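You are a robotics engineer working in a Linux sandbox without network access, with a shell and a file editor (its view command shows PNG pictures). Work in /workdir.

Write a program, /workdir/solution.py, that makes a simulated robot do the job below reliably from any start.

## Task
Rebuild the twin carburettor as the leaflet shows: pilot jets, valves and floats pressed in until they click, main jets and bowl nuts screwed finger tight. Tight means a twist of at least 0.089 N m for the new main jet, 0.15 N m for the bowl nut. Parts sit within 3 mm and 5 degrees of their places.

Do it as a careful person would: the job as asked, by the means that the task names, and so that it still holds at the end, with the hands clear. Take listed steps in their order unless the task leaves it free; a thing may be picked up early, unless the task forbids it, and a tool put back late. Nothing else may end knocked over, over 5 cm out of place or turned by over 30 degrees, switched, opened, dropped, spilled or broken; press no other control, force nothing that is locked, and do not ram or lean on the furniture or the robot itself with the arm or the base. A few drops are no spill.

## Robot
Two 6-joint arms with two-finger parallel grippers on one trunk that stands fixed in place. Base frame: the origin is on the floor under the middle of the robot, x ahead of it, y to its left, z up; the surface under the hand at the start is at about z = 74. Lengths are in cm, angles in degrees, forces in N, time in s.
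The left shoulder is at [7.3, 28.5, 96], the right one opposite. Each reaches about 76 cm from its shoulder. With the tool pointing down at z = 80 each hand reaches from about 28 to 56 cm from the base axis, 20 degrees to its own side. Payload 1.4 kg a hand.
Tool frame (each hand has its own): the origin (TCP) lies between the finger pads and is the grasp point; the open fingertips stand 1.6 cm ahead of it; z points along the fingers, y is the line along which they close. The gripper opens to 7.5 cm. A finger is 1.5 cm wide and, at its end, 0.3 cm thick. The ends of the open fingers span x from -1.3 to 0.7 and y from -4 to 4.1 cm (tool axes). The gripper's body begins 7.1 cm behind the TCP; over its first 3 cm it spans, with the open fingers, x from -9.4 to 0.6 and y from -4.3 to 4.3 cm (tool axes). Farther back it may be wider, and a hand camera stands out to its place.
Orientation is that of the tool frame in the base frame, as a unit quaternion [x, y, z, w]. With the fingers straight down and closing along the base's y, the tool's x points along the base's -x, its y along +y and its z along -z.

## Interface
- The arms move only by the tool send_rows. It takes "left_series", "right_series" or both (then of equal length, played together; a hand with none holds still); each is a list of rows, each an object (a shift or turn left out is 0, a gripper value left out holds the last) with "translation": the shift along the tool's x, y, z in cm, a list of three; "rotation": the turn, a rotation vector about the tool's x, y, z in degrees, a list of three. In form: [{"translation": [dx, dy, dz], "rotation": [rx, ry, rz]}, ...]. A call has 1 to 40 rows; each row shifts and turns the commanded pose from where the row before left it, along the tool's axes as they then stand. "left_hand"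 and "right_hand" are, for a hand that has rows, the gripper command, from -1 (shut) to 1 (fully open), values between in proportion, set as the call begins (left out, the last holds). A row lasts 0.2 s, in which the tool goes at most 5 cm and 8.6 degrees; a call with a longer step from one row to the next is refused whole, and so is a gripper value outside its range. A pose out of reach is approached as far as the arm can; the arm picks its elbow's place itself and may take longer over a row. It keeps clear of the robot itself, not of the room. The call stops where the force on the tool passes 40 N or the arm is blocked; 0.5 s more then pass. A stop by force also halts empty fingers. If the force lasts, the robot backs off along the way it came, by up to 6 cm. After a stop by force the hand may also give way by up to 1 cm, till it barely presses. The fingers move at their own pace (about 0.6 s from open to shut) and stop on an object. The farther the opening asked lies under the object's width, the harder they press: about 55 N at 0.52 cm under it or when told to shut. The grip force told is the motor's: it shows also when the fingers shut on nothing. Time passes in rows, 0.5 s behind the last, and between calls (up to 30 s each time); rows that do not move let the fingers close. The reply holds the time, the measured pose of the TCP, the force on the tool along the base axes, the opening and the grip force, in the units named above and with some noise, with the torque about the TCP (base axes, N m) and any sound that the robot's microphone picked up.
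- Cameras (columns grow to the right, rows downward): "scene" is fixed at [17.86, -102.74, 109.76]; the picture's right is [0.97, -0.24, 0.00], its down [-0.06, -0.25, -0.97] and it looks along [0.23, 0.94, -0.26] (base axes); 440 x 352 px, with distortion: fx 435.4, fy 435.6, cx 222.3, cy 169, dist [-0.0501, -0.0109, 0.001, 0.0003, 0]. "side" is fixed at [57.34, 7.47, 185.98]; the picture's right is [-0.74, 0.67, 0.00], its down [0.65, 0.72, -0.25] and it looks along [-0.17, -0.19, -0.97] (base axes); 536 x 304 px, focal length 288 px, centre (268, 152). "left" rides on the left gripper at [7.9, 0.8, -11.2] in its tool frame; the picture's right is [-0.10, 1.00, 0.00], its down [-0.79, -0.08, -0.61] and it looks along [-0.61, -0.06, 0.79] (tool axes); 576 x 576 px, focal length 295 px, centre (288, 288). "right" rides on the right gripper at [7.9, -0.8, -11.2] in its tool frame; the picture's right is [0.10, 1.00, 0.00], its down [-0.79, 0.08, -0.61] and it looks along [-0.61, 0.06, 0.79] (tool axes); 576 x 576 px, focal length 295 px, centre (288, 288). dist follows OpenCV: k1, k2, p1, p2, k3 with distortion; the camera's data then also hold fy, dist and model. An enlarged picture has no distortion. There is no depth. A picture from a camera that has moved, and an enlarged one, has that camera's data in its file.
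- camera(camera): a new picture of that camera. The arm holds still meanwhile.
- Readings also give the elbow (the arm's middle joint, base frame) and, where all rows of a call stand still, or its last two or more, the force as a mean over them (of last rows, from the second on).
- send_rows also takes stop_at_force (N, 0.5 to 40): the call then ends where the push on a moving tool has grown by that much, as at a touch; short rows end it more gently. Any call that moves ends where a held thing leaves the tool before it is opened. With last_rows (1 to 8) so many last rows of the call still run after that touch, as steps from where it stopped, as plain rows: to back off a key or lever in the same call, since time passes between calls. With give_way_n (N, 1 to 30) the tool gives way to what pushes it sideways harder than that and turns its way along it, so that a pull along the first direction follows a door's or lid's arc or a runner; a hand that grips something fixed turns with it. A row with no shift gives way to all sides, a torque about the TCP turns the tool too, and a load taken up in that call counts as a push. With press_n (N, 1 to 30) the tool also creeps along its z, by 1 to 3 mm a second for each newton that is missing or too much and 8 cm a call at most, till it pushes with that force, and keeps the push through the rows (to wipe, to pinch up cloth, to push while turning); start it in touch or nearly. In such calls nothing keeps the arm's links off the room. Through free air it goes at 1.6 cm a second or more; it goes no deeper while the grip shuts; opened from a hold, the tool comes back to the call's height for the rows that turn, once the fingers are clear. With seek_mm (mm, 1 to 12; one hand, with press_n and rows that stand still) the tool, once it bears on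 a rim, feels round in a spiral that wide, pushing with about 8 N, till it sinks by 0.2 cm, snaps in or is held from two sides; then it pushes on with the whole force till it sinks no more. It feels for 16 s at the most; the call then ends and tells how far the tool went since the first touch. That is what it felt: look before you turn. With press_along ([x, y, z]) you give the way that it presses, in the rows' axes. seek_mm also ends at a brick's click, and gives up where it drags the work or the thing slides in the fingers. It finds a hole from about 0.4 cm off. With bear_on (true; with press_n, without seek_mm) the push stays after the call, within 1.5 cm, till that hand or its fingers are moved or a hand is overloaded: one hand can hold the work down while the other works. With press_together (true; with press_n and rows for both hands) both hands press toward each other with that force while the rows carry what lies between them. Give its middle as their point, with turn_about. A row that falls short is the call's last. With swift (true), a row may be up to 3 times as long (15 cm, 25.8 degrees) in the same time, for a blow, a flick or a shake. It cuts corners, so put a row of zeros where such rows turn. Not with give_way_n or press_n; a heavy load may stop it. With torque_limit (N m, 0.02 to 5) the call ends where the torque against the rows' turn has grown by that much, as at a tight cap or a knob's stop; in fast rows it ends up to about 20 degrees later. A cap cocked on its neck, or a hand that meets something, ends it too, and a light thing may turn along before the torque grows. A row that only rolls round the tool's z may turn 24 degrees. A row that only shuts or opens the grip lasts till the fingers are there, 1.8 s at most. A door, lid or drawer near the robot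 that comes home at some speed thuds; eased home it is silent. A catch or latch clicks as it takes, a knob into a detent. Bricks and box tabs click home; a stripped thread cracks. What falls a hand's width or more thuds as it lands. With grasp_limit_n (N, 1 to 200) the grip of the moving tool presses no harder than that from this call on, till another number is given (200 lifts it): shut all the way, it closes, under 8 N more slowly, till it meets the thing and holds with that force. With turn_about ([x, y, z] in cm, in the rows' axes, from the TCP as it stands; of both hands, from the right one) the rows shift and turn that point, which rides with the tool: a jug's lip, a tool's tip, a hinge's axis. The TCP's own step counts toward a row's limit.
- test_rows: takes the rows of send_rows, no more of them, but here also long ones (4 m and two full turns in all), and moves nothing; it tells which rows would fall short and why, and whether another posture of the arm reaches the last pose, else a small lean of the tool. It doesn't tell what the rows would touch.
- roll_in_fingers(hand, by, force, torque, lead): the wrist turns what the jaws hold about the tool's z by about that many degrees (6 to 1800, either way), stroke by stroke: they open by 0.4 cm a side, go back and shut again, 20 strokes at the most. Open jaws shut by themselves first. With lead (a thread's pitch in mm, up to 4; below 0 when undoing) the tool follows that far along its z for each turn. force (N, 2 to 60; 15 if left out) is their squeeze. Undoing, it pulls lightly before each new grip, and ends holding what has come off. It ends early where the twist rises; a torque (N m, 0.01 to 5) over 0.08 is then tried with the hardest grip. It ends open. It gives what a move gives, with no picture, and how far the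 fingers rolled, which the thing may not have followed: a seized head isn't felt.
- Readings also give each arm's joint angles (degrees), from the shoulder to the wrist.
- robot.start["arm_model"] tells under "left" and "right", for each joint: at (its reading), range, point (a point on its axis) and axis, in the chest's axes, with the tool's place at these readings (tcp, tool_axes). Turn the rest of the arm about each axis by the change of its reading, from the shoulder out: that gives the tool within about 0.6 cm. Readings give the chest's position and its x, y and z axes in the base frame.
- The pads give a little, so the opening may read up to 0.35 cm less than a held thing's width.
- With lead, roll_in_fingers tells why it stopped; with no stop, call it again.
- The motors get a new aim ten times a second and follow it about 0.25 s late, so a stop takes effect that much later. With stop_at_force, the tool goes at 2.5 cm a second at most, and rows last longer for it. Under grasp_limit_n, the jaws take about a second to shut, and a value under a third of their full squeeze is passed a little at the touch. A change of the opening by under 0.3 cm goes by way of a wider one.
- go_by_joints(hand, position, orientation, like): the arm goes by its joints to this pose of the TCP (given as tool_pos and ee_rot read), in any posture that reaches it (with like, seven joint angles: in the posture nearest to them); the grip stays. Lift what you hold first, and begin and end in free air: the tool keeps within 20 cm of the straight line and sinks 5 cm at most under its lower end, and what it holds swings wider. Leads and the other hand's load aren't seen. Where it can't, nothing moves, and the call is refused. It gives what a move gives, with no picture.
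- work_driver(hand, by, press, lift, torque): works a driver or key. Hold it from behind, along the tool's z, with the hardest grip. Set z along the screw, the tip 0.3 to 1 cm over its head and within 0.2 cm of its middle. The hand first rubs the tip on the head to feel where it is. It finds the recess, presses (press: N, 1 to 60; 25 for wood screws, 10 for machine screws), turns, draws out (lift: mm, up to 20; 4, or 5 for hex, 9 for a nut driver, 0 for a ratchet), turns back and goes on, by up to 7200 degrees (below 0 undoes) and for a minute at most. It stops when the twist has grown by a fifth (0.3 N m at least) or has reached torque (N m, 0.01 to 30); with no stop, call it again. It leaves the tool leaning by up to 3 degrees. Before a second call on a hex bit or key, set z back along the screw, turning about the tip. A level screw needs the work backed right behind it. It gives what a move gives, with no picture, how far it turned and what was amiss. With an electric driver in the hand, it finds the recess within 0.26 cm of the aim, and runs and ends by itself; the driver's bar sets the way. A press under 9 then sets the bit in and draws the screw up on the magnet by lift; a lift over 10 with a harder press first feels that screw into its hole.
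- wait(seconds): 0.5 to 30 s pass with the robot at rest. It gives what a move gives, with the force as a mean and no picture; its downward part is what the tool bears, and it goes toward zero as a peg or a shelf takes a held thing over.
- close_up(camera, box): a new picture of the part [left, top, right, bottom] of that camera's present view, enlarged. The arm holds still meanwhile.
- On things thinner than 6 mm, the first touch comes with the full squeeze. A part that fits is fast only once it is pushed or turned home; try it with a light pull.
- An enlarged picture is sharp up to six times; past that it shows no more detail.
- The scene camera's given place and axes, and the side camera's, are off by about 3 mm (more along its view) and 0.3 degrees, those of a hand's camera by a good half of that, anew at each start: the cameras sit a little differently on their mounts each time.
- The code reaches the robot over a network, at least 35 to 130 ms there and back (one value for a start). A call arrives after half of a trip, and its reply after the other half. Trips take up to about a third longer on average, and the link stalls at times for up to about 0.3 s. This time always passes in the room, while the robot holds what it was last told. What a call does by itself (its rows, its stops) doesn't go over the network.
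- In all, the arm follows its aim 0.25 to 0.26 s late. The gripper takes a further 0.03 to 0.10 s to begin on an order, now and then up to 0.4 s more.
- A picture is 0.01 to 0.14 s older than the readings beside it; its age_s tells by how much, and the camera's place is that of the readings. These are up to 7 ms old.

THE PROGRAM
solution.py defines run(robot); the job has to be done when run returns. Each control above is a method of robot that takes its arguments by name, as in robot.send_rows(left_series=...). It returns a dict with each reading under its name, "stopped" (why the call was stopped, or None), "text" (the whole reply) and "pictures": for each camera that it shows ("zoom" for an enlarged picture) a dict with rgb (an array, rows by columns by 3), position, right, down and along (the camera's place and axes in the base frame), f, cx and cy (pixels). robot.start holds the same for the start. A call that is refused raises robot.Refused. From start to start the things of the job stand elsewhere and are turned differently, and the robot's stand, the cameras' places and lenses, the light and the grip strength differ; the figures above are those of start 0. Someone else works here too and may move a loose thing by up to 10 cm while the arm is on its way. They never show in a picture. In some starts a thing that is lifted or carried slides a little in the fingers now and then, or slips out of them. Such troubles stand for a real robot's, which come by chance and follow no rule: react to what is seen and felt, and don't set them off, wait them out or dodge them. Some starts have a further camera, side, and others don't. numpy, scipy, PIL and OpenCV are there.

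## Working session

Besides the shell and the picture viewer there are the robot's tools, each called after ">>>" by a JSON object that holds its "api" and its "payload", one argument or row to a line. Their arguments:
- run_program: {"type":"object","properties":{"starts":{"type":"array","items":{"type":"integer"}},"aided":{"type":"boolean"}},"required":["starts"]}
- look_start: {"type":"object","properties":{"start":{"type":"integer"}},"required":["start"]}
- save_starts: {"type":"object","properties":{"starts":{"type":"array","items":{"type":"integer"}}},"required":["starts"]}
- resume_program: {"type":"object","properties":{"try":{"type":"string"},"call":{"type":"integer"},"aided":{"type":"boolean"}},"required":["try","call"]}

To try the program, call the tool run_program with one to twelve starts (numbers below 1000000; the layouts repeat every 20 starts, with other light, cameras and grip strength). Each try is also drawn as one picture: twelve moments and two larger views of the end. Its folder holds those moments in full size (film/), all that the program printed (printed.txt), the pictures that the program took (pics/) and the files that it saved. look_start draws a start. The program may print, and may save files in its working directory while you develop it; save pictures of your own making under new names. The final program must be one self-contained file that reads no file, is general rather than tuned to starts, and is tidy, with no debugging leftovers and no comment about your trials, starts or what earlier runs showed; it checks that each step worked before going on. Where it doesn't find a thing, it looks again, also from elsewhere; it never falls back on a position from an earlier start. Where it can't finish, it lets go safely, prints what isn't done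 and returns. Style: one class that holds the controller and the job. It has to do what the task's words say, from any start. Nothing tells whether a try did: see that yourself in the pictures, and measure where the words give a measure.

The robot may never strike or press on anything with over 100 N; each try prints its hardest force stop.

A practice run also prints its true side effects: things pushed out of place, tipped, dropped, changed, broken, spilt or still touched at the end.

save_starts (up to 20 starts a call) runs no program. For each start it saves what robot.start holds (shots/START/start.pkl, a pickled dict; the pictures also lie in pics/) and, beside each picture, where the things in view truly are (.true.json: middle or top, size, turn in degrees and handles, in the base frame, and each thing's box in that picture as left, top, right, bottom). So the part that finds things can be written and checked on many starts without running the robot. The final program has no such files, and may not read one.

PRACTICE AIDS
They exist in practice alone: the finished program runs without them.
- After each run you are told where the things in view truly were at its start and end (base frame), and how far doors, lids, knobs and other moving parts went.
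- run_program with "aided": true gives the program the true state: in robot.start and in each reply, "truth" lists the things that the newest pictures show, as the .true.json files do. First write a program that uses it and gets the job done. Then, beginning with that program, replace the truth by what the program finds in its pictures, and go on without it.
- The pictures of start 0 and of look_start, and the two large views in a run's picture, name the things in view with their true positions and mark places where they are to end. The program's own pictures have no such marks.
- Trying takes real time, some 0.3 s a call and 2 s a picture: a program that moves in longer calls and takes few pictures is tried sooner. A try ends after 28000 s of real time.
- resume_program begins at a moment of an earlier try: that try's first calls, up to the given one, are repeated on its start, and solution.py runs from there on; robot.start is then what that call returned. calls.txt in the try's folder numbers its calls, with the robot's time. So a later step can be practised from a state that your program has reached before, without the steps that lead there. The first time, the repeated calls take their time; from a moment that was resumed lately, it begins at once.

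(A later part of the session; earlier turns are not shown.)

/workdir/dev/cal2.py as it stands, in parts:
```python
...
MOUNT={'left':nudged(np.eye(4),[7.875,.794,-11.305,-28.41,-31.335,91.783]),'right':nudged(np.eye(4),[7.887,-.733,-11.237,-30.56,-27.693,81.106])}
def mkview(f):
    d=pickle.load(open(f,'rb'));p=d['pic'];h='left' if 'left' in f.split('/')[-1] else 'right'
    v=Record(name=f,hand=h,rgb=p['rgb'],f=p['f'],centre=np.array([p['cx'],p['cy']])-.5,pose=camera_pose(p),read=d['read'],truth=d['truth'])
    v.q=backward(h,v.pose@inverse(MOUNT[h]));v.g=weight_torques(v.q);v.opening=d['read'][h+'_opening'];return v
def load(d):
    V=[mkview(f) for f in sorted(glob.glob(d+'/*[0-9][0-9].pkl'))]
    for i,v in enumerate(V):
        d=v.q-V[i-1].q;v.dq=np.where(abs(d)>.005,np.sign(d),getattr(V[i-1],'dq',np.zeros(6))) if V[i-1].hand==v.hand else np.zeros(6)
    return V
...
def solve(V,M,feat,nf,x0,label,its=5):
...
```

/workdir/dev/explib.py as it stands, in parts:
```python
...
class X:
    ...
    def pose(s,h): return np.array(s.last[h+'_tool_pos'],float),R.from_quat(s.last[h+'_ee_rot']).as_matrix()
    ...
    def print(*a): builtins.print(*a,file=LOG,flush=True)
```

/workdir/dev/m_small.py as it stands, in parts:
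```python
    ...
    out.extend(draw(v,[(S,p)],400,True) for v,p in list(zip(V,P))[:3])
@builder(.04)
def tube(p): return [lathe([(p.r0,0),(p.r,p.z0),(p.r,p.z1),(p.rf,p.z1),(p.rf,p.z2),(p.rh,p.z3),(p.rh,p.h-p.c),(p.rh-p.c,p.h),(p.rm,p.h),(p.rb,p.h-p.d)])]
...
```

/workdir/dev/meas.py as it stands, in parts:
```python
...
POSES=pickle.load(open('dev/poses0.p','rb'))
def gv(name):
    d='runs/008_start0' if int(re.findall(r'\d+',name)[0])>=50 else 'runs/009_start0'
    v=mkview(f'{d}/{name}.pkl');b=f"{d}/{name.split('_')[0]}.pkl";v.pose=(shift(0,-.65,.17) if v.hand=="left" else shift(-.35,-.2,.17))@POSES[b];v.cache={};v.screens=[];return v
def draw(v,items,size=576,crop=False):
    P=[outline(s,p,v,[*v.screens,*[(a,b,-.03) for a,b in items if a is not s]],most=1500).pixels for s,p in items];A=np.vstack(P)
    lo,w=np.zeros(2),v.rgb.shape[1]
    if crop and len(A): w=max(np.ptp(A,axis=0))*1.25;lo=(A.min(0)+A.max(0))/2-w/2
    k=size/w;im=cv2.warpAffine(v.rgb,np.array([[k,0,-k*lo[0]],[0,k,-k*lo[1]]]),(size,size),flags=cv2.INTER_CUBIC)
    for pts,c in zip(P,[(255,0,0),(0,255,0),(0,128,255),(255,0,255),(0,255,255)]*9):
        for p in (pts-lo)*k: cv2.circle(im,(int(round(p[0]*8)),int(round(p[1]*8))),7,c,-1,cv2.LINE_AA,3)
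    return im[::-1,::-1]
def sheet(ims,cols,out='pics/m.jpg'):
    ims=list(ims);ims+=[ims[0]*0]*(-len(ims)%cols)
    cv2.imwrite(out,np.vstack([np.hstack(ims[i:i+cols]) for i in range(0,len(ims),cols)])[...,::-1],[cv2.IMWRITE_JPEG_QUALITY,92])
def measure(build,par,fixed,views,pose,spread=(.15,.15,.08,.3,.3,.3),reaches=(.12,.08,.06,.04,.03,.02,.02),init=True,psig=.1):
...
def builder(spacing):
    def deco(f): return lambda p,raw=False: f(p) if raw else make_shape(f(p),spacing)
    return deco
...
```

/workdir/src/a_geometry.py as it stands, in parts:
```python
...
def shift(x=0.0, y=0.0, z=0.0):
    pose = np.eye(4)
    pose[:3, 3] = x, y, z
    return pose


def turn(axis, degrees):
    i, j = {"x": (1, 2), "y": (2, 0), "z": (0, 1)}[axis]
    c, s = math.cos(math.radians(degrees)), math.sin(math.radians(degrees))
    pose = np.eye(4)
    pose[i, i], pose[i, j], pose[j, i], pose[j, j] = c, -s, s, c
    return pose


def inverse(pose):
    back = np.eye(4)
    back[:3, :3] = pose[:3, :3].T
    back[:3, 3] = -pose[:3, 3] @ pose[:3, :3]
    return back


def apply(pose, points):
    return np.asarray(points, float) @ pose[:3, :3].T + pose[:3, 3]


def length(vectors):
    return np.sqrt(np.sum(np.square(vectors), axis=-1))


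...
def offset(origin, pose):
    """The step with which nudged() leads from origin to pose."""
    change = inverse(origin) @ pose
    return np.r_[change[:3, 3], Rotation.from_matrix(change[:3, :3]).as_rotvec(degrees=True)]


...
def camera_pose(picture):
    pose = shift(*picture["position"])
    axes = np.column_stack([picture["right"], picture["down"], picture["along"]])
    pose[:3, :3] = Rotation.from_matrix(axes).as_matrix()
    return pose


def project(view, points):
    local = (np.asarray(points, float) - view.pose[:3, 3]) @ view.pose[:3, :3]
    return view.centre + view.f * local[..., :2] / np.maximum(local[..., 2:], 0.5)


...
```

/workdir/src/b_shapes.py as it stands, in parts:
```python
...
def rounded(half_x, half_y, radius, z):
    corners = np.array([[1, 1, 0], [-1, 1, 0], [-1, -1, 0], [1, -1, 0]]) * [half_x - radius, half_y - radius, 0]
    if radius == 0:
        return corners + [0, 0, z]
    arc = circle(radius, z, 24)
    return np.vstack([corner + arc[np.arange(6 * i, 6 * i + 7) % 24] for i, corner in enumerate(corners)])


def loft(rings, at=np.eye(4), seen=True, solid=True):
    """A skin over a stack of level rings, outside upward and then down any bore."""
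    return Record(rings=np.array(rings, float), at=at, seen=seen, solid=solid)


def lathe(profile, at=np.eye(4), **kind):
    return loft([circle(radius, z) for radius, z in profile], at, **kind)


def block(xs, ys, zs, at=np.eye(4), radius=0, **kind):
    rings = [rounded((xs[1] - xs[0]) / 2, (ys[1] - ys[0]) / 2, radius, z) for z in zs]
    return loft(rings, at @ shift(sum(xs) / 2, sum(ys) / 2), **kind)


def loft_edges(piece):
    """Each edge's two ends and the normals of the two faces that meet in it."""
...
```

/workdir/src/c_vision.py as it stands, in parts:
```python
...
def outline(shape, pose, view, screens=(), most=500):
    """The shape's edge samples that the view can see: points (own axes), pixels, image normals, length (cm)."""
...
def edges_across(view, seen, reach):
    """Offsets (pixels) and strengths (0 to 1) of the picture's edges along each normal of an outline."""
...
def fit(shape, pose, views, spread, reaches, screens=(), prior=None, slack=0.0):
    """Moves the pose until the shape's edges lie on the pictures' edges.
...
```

View /workdir/pics/m.jpg

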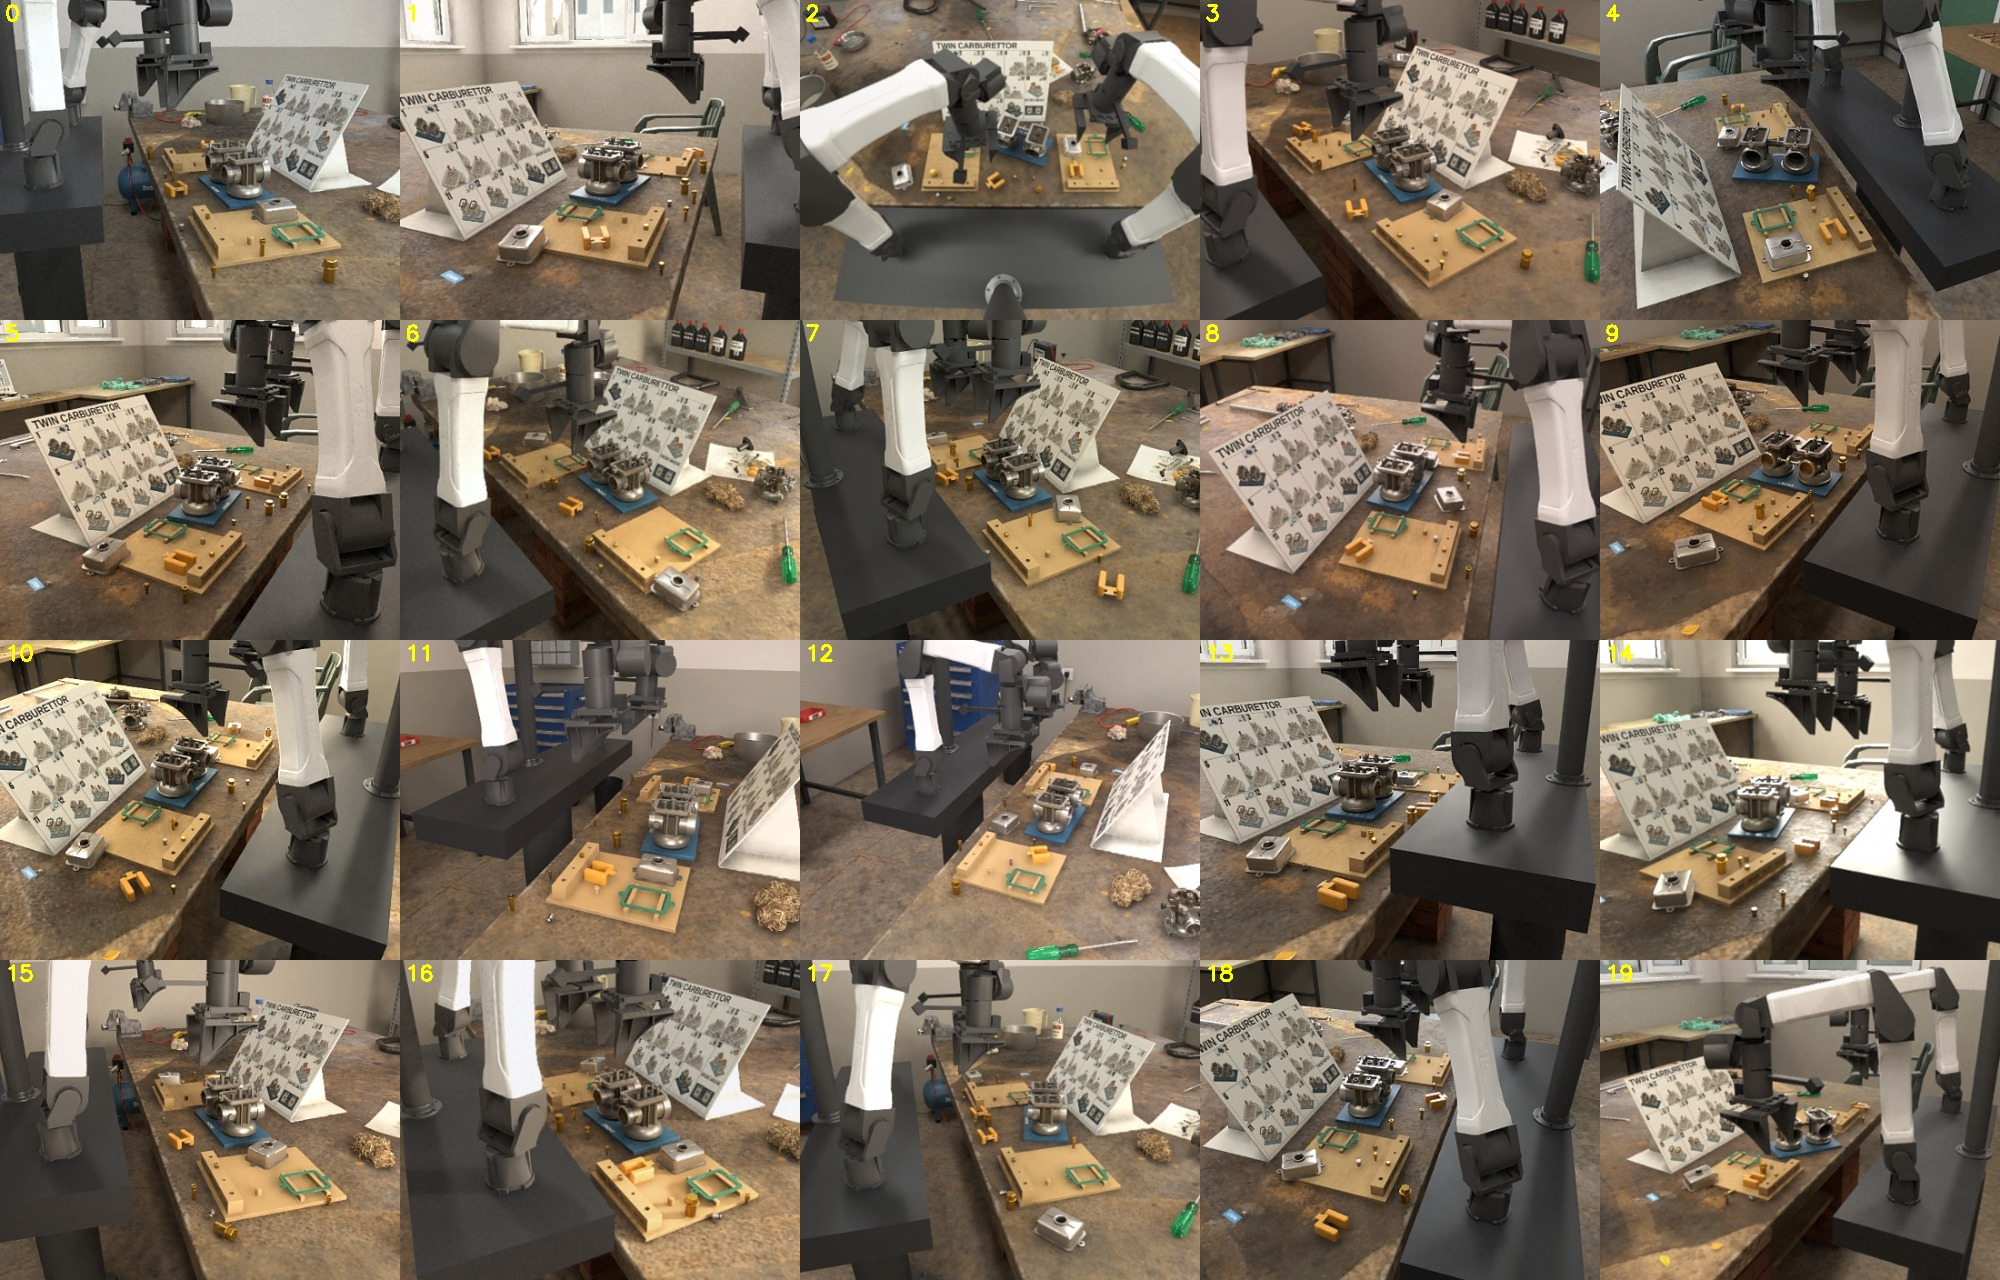

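```bash
cd /workdir && export OMP_NUM_THREADS=1 OPENBLAS_NUM_THREADS=1 && rm pics/m.jpg; cat > dev/m_tray.py <<'EOF'
import sys;sys.path[:0]=['src','dev']
from meas import *
def full(f):
    v=mkview(f);v.pose=(shift(0,-.65,.17) if v.hand=="left" else shift(-.35,-.2,.17))@POSES[f];v.cache={};v.screens=[];return v
@builder(.3)
def tray(p):
    P=[block((-10,10),(-12,12),(0,.8)),block((-p.rx,p.rx),(p.r0,p.r1),(.8,p.rz)),lathe([(p.pr,.8),(p.pr,p.pz-.1),(p.pr-.1,p.pz)],shift(p.px,p.py))]
    P+=[block((p.b0,p.b1),(y-p.bw,y+p.bw),(.8,1.8)) for y in(p.y0,p.y1)]
    P+=[lathe([(r,p.rz-.01),(r,p.rz)],shift(x,p.hy)) for x,r in((p.x1,p.h1),(p.x3,p.h3),(p.x4,p.h4))]
    return P
par=dict(rx=9.5,r0=-11.1,r1=-8.5,rz=3.4,pr=.6,pz=2.2,px=5,py=-3,b0=.8,b1=9.2,bw=.35,y0=3.2,y1=8.4,hy=-9.8,x1=-6.6,h1=.42,x3=2,h3=.3,x4=6.6,h4=.46)
T=shift(47,14,74)@turn('z',-90);V=[gv('left24_tray')]
for f in sorted(POSES):
    if '005' in f:
        v=full(f);q=project(v,apply(T,[[-10,-12,0],[10,-12,0],[10,10,0],[0,0,0]]))
        if (q>0).all() and q[:,0].max()<576 and q[:,1].max()<270: V.append(v)
print(len(V));V=V[:6]
S,P,par=measure(tray,par,[],V,T,spread=(.3,.3,.15,.3,.3,.5),reaches=(.4,.3,.3,.2,.15,.1,.1),psig=.3)
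ims=[draw(v,[(S,p)],600,True) for v,p in list(zip(V,P))[:2]]
@builder(.1)
def fing(p):
    P=[]
    for s in(-1,1):
        R=[]
        for z,x0,x1,a,b in((-6.2,-9.4,.7,.3,p.t4),(p.z4,-9.4,.7,p.i4,p.t4),(-3.5,p.x3,.7,p.i3,p.t3),(-2,p.x2,.7,p.i2,p.t2),(0,p.x1,.7,p.i1,p.t1),(p.z0,p.x0,p.xf,p.i0,p.t0)):
            R.append(rounded((x1-x0)/2,(b-a)/2,0,z)+[(x0+x1)/2,s*(p.op/2+(a+b)/2),0])
        P.append(loft(R))
    return P
fp=dict(op=7.51,z4=-5.2,z0=1.6,xf=.7,x3=-5.2,x2=-3.5,x1=-1.6,x0=-.05,i4=.25,i3=.18,i2=.12,i1=.05,i0=0,t4=2.3,t3=1.45,t2=.95,t1=.42,t0=.2)
for n,k,op in((73,'tip',0),(73,'hand',0),(79,'tip',1.13)):
    v=gv(f'left{n}_{k}');r=gv(f'right{n+1}');Tt=r.pose@inverse(MOUNT['right']);S=fing(Record(**{**fp,'op':r.opening}));print(r.opening)
    F=fit(S,Tt,[v],[.2]*3+[.2]*3,[.5,.4,.3,.2,.1,.05]);print(offset(Tt,F.pose),F.share);ims.append(draw(v,[(S,F.pose)],600))
v=gv('right80_own');Tt=v.pose@inverse(MOUNT['right']);F=fit(S,Tt,[v],[.2]*3+[.2]*3,[.3,.2,.1,.05]);print(offset(Tt,F.pose),F.share);ims.append(draw(v,[(S,F.pose)],600))
sheet(ims,3)
EOF
python dev/m_tray.py
```

```text
3
{'rx': 9.524, 'r0': -11.187, 'r1': -8.394, 'rz': 3.355, 'pr': 0.392, 'pz': 2.134, 'px': 5.289, 'py': -2.828, 'b0': 0.835, 'b1': 9.259, 'bw': 0.393, 'y0': 3.101, 'y1': 8.501, 'hy': -9.788, 'x1': -6.579, 'h1': 0.426, 'x3': 2.254, 'h3': 0.262, 'x4': 6.67, 'h4': 0.402} [0.765 0.77  0.706]
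[[ 0.098  0.58   0.015 -0.295 -0.16   0.013]
 [ 0.119  0.606 -0.031 -0.059 -0.167 -0.009]
 [ 0.166  0.45   0.054 -0.369  0.072 -0.082]]
0.0
[-0.229 -0.083  0.049 -0.128  0.343  0.175] 0.5307792937218588
0.0
[-0.25  -0.039  0.066 -0.04   0.094  0.038] 0.4452510338933785
1.1
[-0.212 -0.104  0.317 -0.139 -0.217  0.149] 0.3089229190880386
[ 0.147  0.003 -0.021  0.026 -0.013 -0.021] 0.4514906605580877
```

View /workdir/pics/m.jpg

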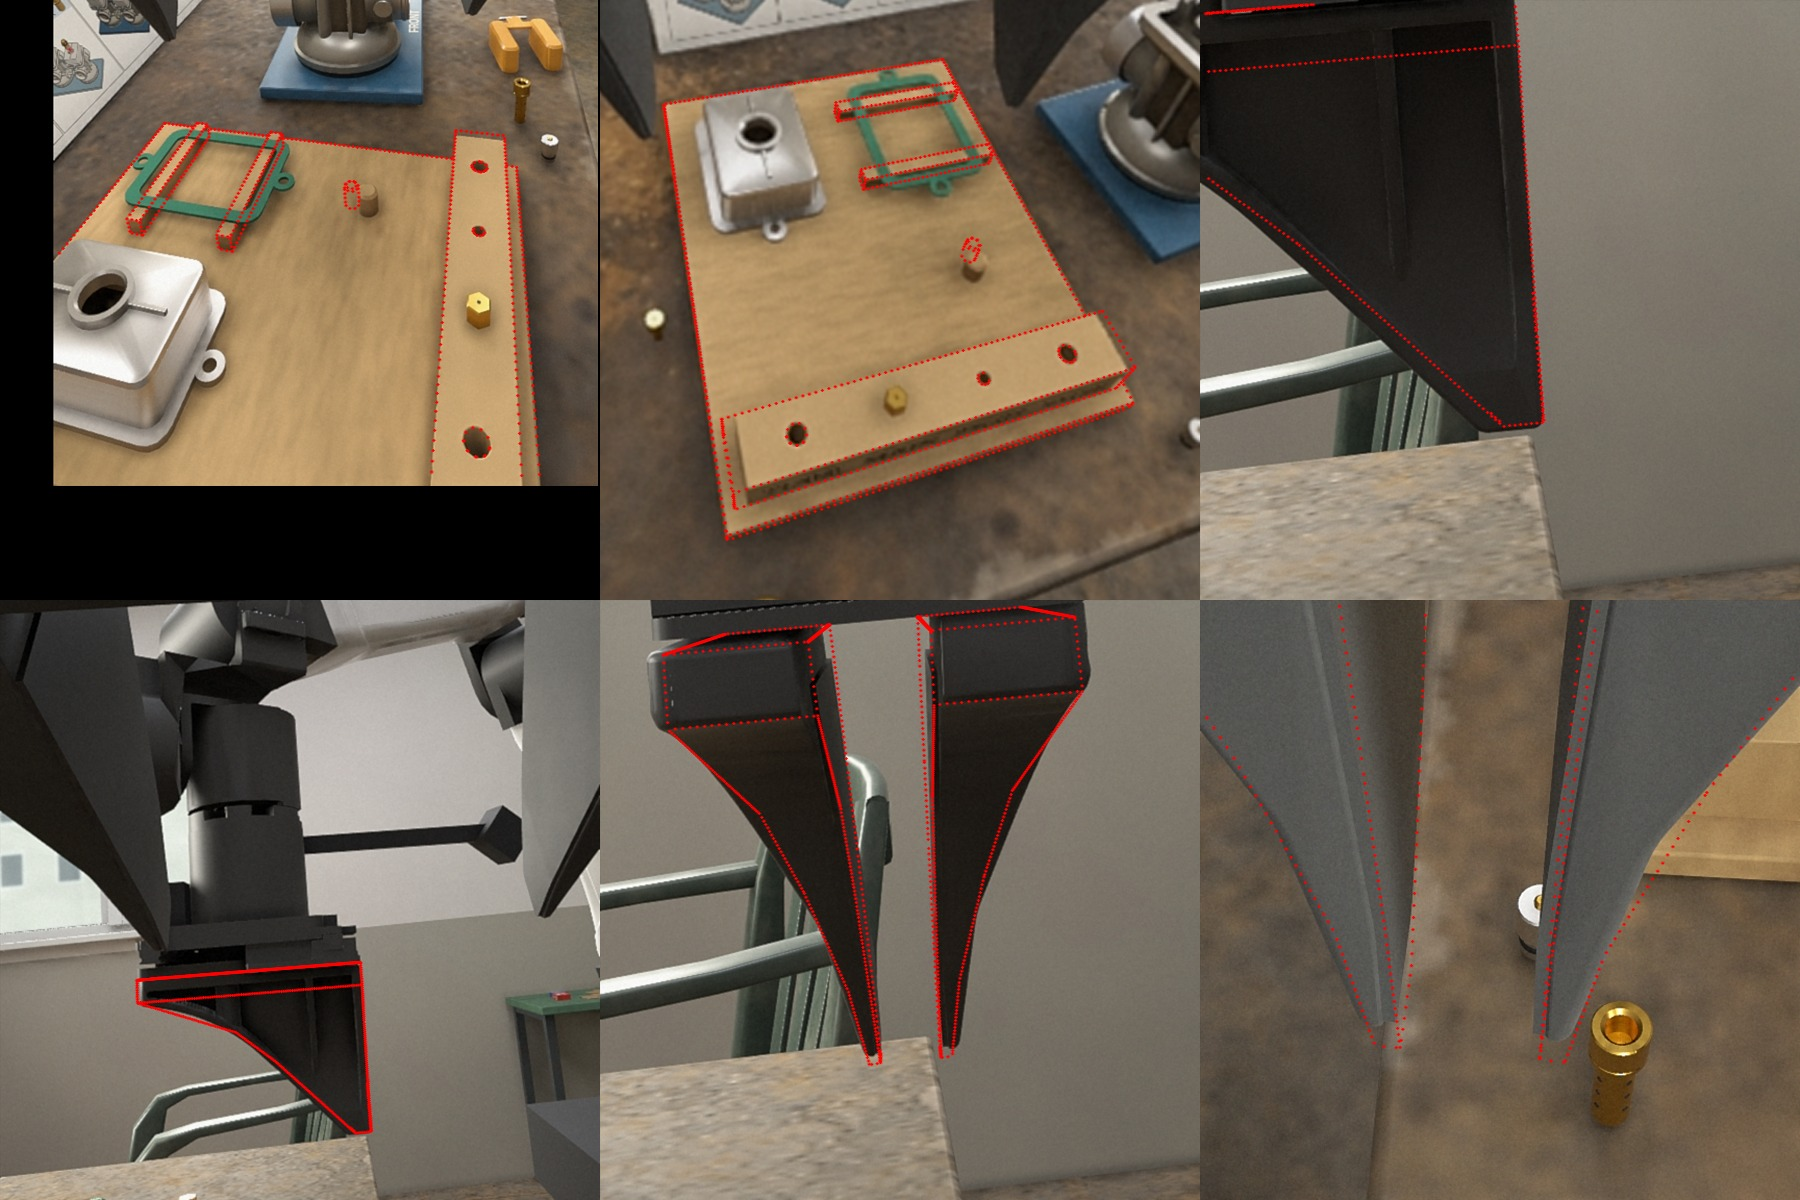

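```bash
cd /workdir && export OMP_NUM_THREADS=1 OPENBLAS_NUM_THREADS=1 && rm pics/m.jpg; cat > dev/m_fing.py <<'EOF'
import sys;sys.path[:0]=['src','dev']
from meas import *
@builder(.1)
def fing(p):
    P=[]
    for s in(-1,1):
        R=[]
        for z,x0,x1,a,b in((-3.5,p.x3,.7,p.i3,p.t3),(-2,p.x2,.7,p.i2,p.t2),(-.4,p.x1,.7,p.i1,p.t1),(1.4,p.x5,.7,p.i5,p.t5),(p.z0,p.x0,p.xf,p.i0,p.t0)):
            R.append(rounded((x1-x0)/2,(b-a)/2,0,z)+[(x0+x1)/2,s*(p.op/2+(a+b)/2),0])
        P.append(loft(R))
    return P
fp=dict(op=1.1,z0=1.6,xf=.55,x3=-5.5,x2=-3.85,x1=-2.2,x5=-.45,x0=-.1,i3=.18,i2=.12,i1=.05,i5=0,i0=0,t3=1.45,t2=.95,t1=.45,t5=.22,t0=.18)
V=[];P=[];MM={h:[] for h in HANDS}
for s in range(20):
    d=pickle.load(open(f'shots/{s}/start.pkl','rb'))
    for h in HANDS:
        p=d['pictures'][h];v=Record(rgb=p['rgb'],f=p['f'],centre=np.array([p['cx'],p['cy']])-.5,pose=camera_pose(p),cache={},screens=[]);T=shift(*d[h+'_tool_pos']);T[:3,:3]=Rotation.from_quat(d[h+'_ee_rot']).as_matrix();V.append(v);P.append(T)
Z=[gv(f'right{n}_own') for n in(80,82)];ZP=[v.pose@inverse(MOUNT['right']) for v in Z]
for it in range(3):
    S,ZP,fp=measure(fing,{**fp,'op':1.1},['op','z0','x3','x2','x1','x5'],Z,ZP,spread=((.15 if it==0 else .003),)*3+(.1,.1,.1),reaches=(.15,.1,.1,.07,.05,.03,.02),psig=.03,init=False)
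    S2=fing(Record(**{**fp,'op':7.51}));F=[fit(S2,p,[v],[.2]*3+[.05]*3,[.4,.3,.2,.1,.1]) for v,p in zip(V,P)];O=np.array([offset(p,f.pose) for p,f in zip(P,F)])
    print(O[::2].mean(0),O[1::2].mean(0),O.std(0),np.mean([f.share for f in F]),O[1])
    for n in(72,78):
        v=gv(f'right{n}_own');T=v.pose@inverse(MOUNT['right']);f=fit(S2,T,[v],[.2]*3+[.05]*3,[.4,.3,.2,.1,.05,.03]);print(offset(T,f.pose),f.share,f.sigma)
    break
sheet([draw(Z[0],[(S,ZP[0])]),draw(Z[1],[(S,ZP[1])]),draw(v,[(S2,f.pose)])],3)
EOF
python dev/m_fing.py
```

```text
{'op': 1.1, 'z0': 1.6, 'xf': 0.551, 'x3': -5.5, 'x2': -3.85, 'x1': -2.2, 'x5': -0.45, 'x0': -0.1, 'i3': 0.149, 'i2': 0.161, 'i1': 0.057, 'i5': 0.026, 'i0': 0.047, 't3': 1.498, 't2': 0.982, 't1': 0.53, 't5': 0.224, 't0': 0.18} [0.469 0.401]
[[ 0.095  0.011 -0.048  0.013 -0.005 -0.1  ]
 [ 0.111  0.013 -0.067  0.035 -0.058 -0.033]]
[-0.045  0.012 -0.045  0.001 -0.003 -0.001] [-0.069 -0.024  0.012 -0.002 -0.003  0.001] [0.137 0.134 0.128 0.003 0.001 0.002] 0.3796473460651647 [ 0.031  0.22  -0.122 -0.004 -0.002  0.004]
[-0.109  0.124  0.255  0.001 -0.001  0.013] 0.3990503093517587 [0.008 0.005 0.021 0.048 0.05  0.048]
[-0.096  0.122  0.249 -0.003 -0.002  0.013] 0.39967596774059433 [0.008 0.005 0.022 0.048 0.05  0.048]
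```

View /workdir/pics/m.jpg

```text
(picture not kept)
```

```bash
cd /workdir && export OMP_NUM_THREADS=1 OPENBLAS_NUM_THREADS=1 && rm -f pics/m.jpg; python - <<'EOF'
s=open('dev/m_fing.py').read()
s=s[:s.index('Z=[gv')].replace('(-.4,p.x1,','(p.z1,p.z1-1.8,').replace('op=1.1,','op=1.1,z1=-.6,').replace('P.append(loft(R))','P.append(loft(R,shift(p.dx,p.dy,p.dz)))').replace('op=1.1,','op=1.1,dx=0,dy=.11,dz=0,')
s+='''Z=[gv(f'right{n}_own') for n in(80,82,72,78,74,76)]
names=['dx','dy','dz','z1','i3','i2','i1','i5','i0','t3','t2','t1','t5','t0'];p0=dict(fp)
def edges(p): return np.concatenate([loft_edges(q) for q in fing(Record(**p),True)])[:,:2]
for reach in(.15,.12,.1,.08,.06,.05,.04,.03,.03):
    H=np.diag(1/np.square([.2]*4+[.05]*10));g=-np.diag(H)*[fp[k]-p0[k] for k in names];sh=[]
    for v in Z:
        par={**fp,'op':v.opening};S=fing(Record(**par));S.sharp[:]=False;T=v.pose@inverse(MOUNT['right']);E0=edges(par);dE=[(edges({**par,k:par[k]+1e-4})-E0)/1e-4 for k in names]
        o=outline(S,T,v);C=inverse(v.pose)@T;l=apply(C,o.points);w=max(2.5,reach*v.f/np.median(l[:,2]))
        off,st=edges_across(v,o,w);sg=max(1,.45*w);W=st*np.exp(-.5*(off/sg)**2);b=np.arange(len(W)),W.argmax(1);sh.append(W[b].mean())
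        pull=(np.c_[o.normals,-(o.normals*l[:,:2]).sum(1)/l[:,2]]*v.f/l[:,2:])@C[:3,:3];d=E0[:,1]-E0[:,0];dd=(d*d).sum(1)+1e-12;J=[]
        for m,p in enumerate(o.points):
            t=np.clip(((p-E0[:,0])*d).sum(1)/dd,0,1);e=length(E0[:,0]+d*t[:,None]-p).argmin();J.append([(a[e,0]*(1-t[e])+a[e,1]*t[e])@pull[m] for a in dE])
        J=np.array(J);A=J.T*W[b]/sg**2;H+=A@J;g+=A@off[b]
    for k,d in zip(names,np.linalg.solve(H,g)): fp[k]+=d
print({k:round(float(v),3) for k,v in fp.items()},np.array(sh))
S2=fing(Record(**{**fp,'op':7.51,'dx':0,'dy':0,'dz':0}));S2.sharp[:]=False;F=[fit(S2,p,[v],[.2]*3+[.05]*3,[.5,.4,.3,.2,.1,.1]) for v,p in zip(V,P)];O=np.array([offset(p,f.pose) for p,f in zip(P,F)])
print(O[::2].mean(0),O[1::2].mean(0),O.std(0),np.mean([f.share for f in F]),O[1])
sheet([draw(v,[(fing(Record(**{**fp,'op':v.opening})),v.pose@inverse(MOUNT['right']))],450) for v in Z[::2]],3)
'''
open('dev/m_fing.py','w').write(s)
EOF
python dev/m_fing.py
```

```text
{'op': 1.1, 'dx': -0.051, 'dy': 0.083, 'dz': 0.205, 'z1': -0.681, 'z0': 1.6, 'xf': 0.55, 'x3': -5.5, 'x2': -3.85, 'x1': -2.2, 'x5': -0.45, 'x0': -0.1, 'i3': 0.097, 'i2': 0.154, 'i1': 0.026, 'i5': -0.02, 'i0': 0.011, 't3': 1.556, 't2': 0.924, 't1': 0.55, 't5': 0.192, 't0': 0.18} [0.576 0.492 0.56  0.636 0.593 0.583]
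[ 0.051  0.019 -0.168  0.004 -0.005 -0.001] [ 0.007 -0.035 -0.058 -0.002 -0.005  0.   ] [0.137 0.13  0.136 0.005 0.002 0.002] 0.4940247929150138 [ 0.049  0.178 -0.092 -0.007 -0.007  0.001]
```

View /workdir/pics/m.jpg

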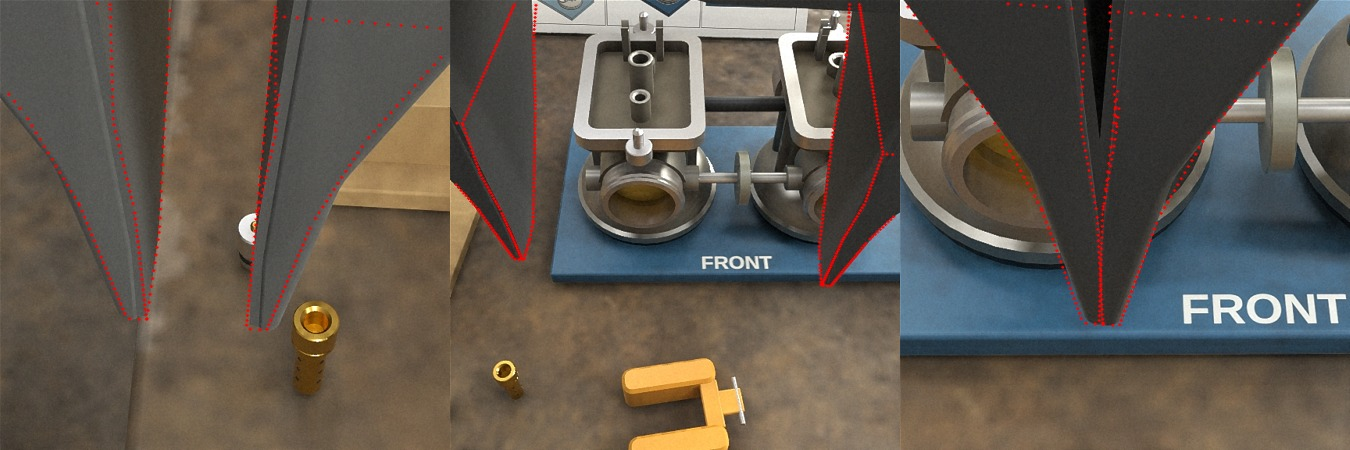

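```bash
cd /workdir && export OMP_NUM_THREADS=1 OPENBLAS_NUM_THREADS=1 && rm -f pics/m.jpg; python - <<'EOF'
s=open('dev/m_fing.py').read()
s=s.replace('S.sharp[:]=False','tips(S)').replace('S2.sharp[:]=False','tips(S2)').replace('V=[];P=[]','def tips(S):\n    k=S.points[:,2]>-.3;S.points,S.tangents,S.faces,S.sharp=S.points[k],S.tangents[k],S.faces[k],S.sharp[k]&False;return S\nV=[];P=[]').replace('@builder(.1)','@builder(.04)').replace("draw(v,[(fing(Record(**{**fp,'op':v.opening}))","draw(v,[(tips(fing(Record(**{**fp,'op':v.opening})))")
s+='''
for n in('72_own','78_own','72','78','60','66'):
    v=gv('right'+n);T=v.pose@inverse(MOUNT['right']);f=fit(S2,T,[v],[.2]*3+[.05]*3,[.4,.3,.2,.1,.05,.03]);print(offset(T,f.pose),f.share,f.sigma)
'''
open('dev/m_fing.py','w').write(s)
EOF
python dev/m_fing.py
```

```text
{'op': 1.1, 'dx': -0.077, 'dy': 0.084, 'dz': 0.283, 'z1': -0.422, 'z0': 1.6, 'xf': 0.55, 'x3': -5.5, 'x2': -3.85, 'x1': -2.2, 'x5': -0.45, 'x0': -0.1, 'i3': 0.18, 'i2': 0.203, 'i1': 0.019, 'i5': -0.009, 'i0': 0.032, 't3': 1.45, 't2': 0.938, 't1': 0.511, 't5': 0.187, 't0': 0.187} [0.735 0.622 0.577 0.69  0.516 0.598]
[ 0.008  0.022 -0.082  0.003 -0.    -0.003] [-0.047 -0.046  0.08   0.    -0.    -0.   ] [0.147 0.129 0.188 0.003 0.001 0.003] 0.788790997018098 [-0.072  0.136  0.285  0.004  0.    -0.004]
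[-0.062  0.087  0.348  0.006 -0.    -0.008] 0.6614321598680005 [0.007 0.004 0.018 0.048 0.05  0.048]
[-0.04   0.082  0.383 -0.     0.002 -0.004] 0.5940117177212147 [0.008 0.004 0.02  0.049 0.05  0.049]
[-0.063  0.087  0.245  0.001 -0.001 -0.001] 0.5905100200889234 [0.019 0.01  0.047 0.05  0.05  0.05 ]
[-0.058  0.067  0.363 -0.007 -0.001  0.007] 0.6246915909412266 [0.02  0.009 0.046 0.05  0.05  0.05 ]
[-0.062  0.082  0.251 -0.001 -0.     0.001] 0.8825104094233415 [0.016 0.008 0.036 0.05  0.05  0.05 ]
[-0.069  0.084  0.303 -0.003  0.001  0.003] 0.748577020665235 [0.018 0.009 0.04  0.05  0.05  0.05 ]
```

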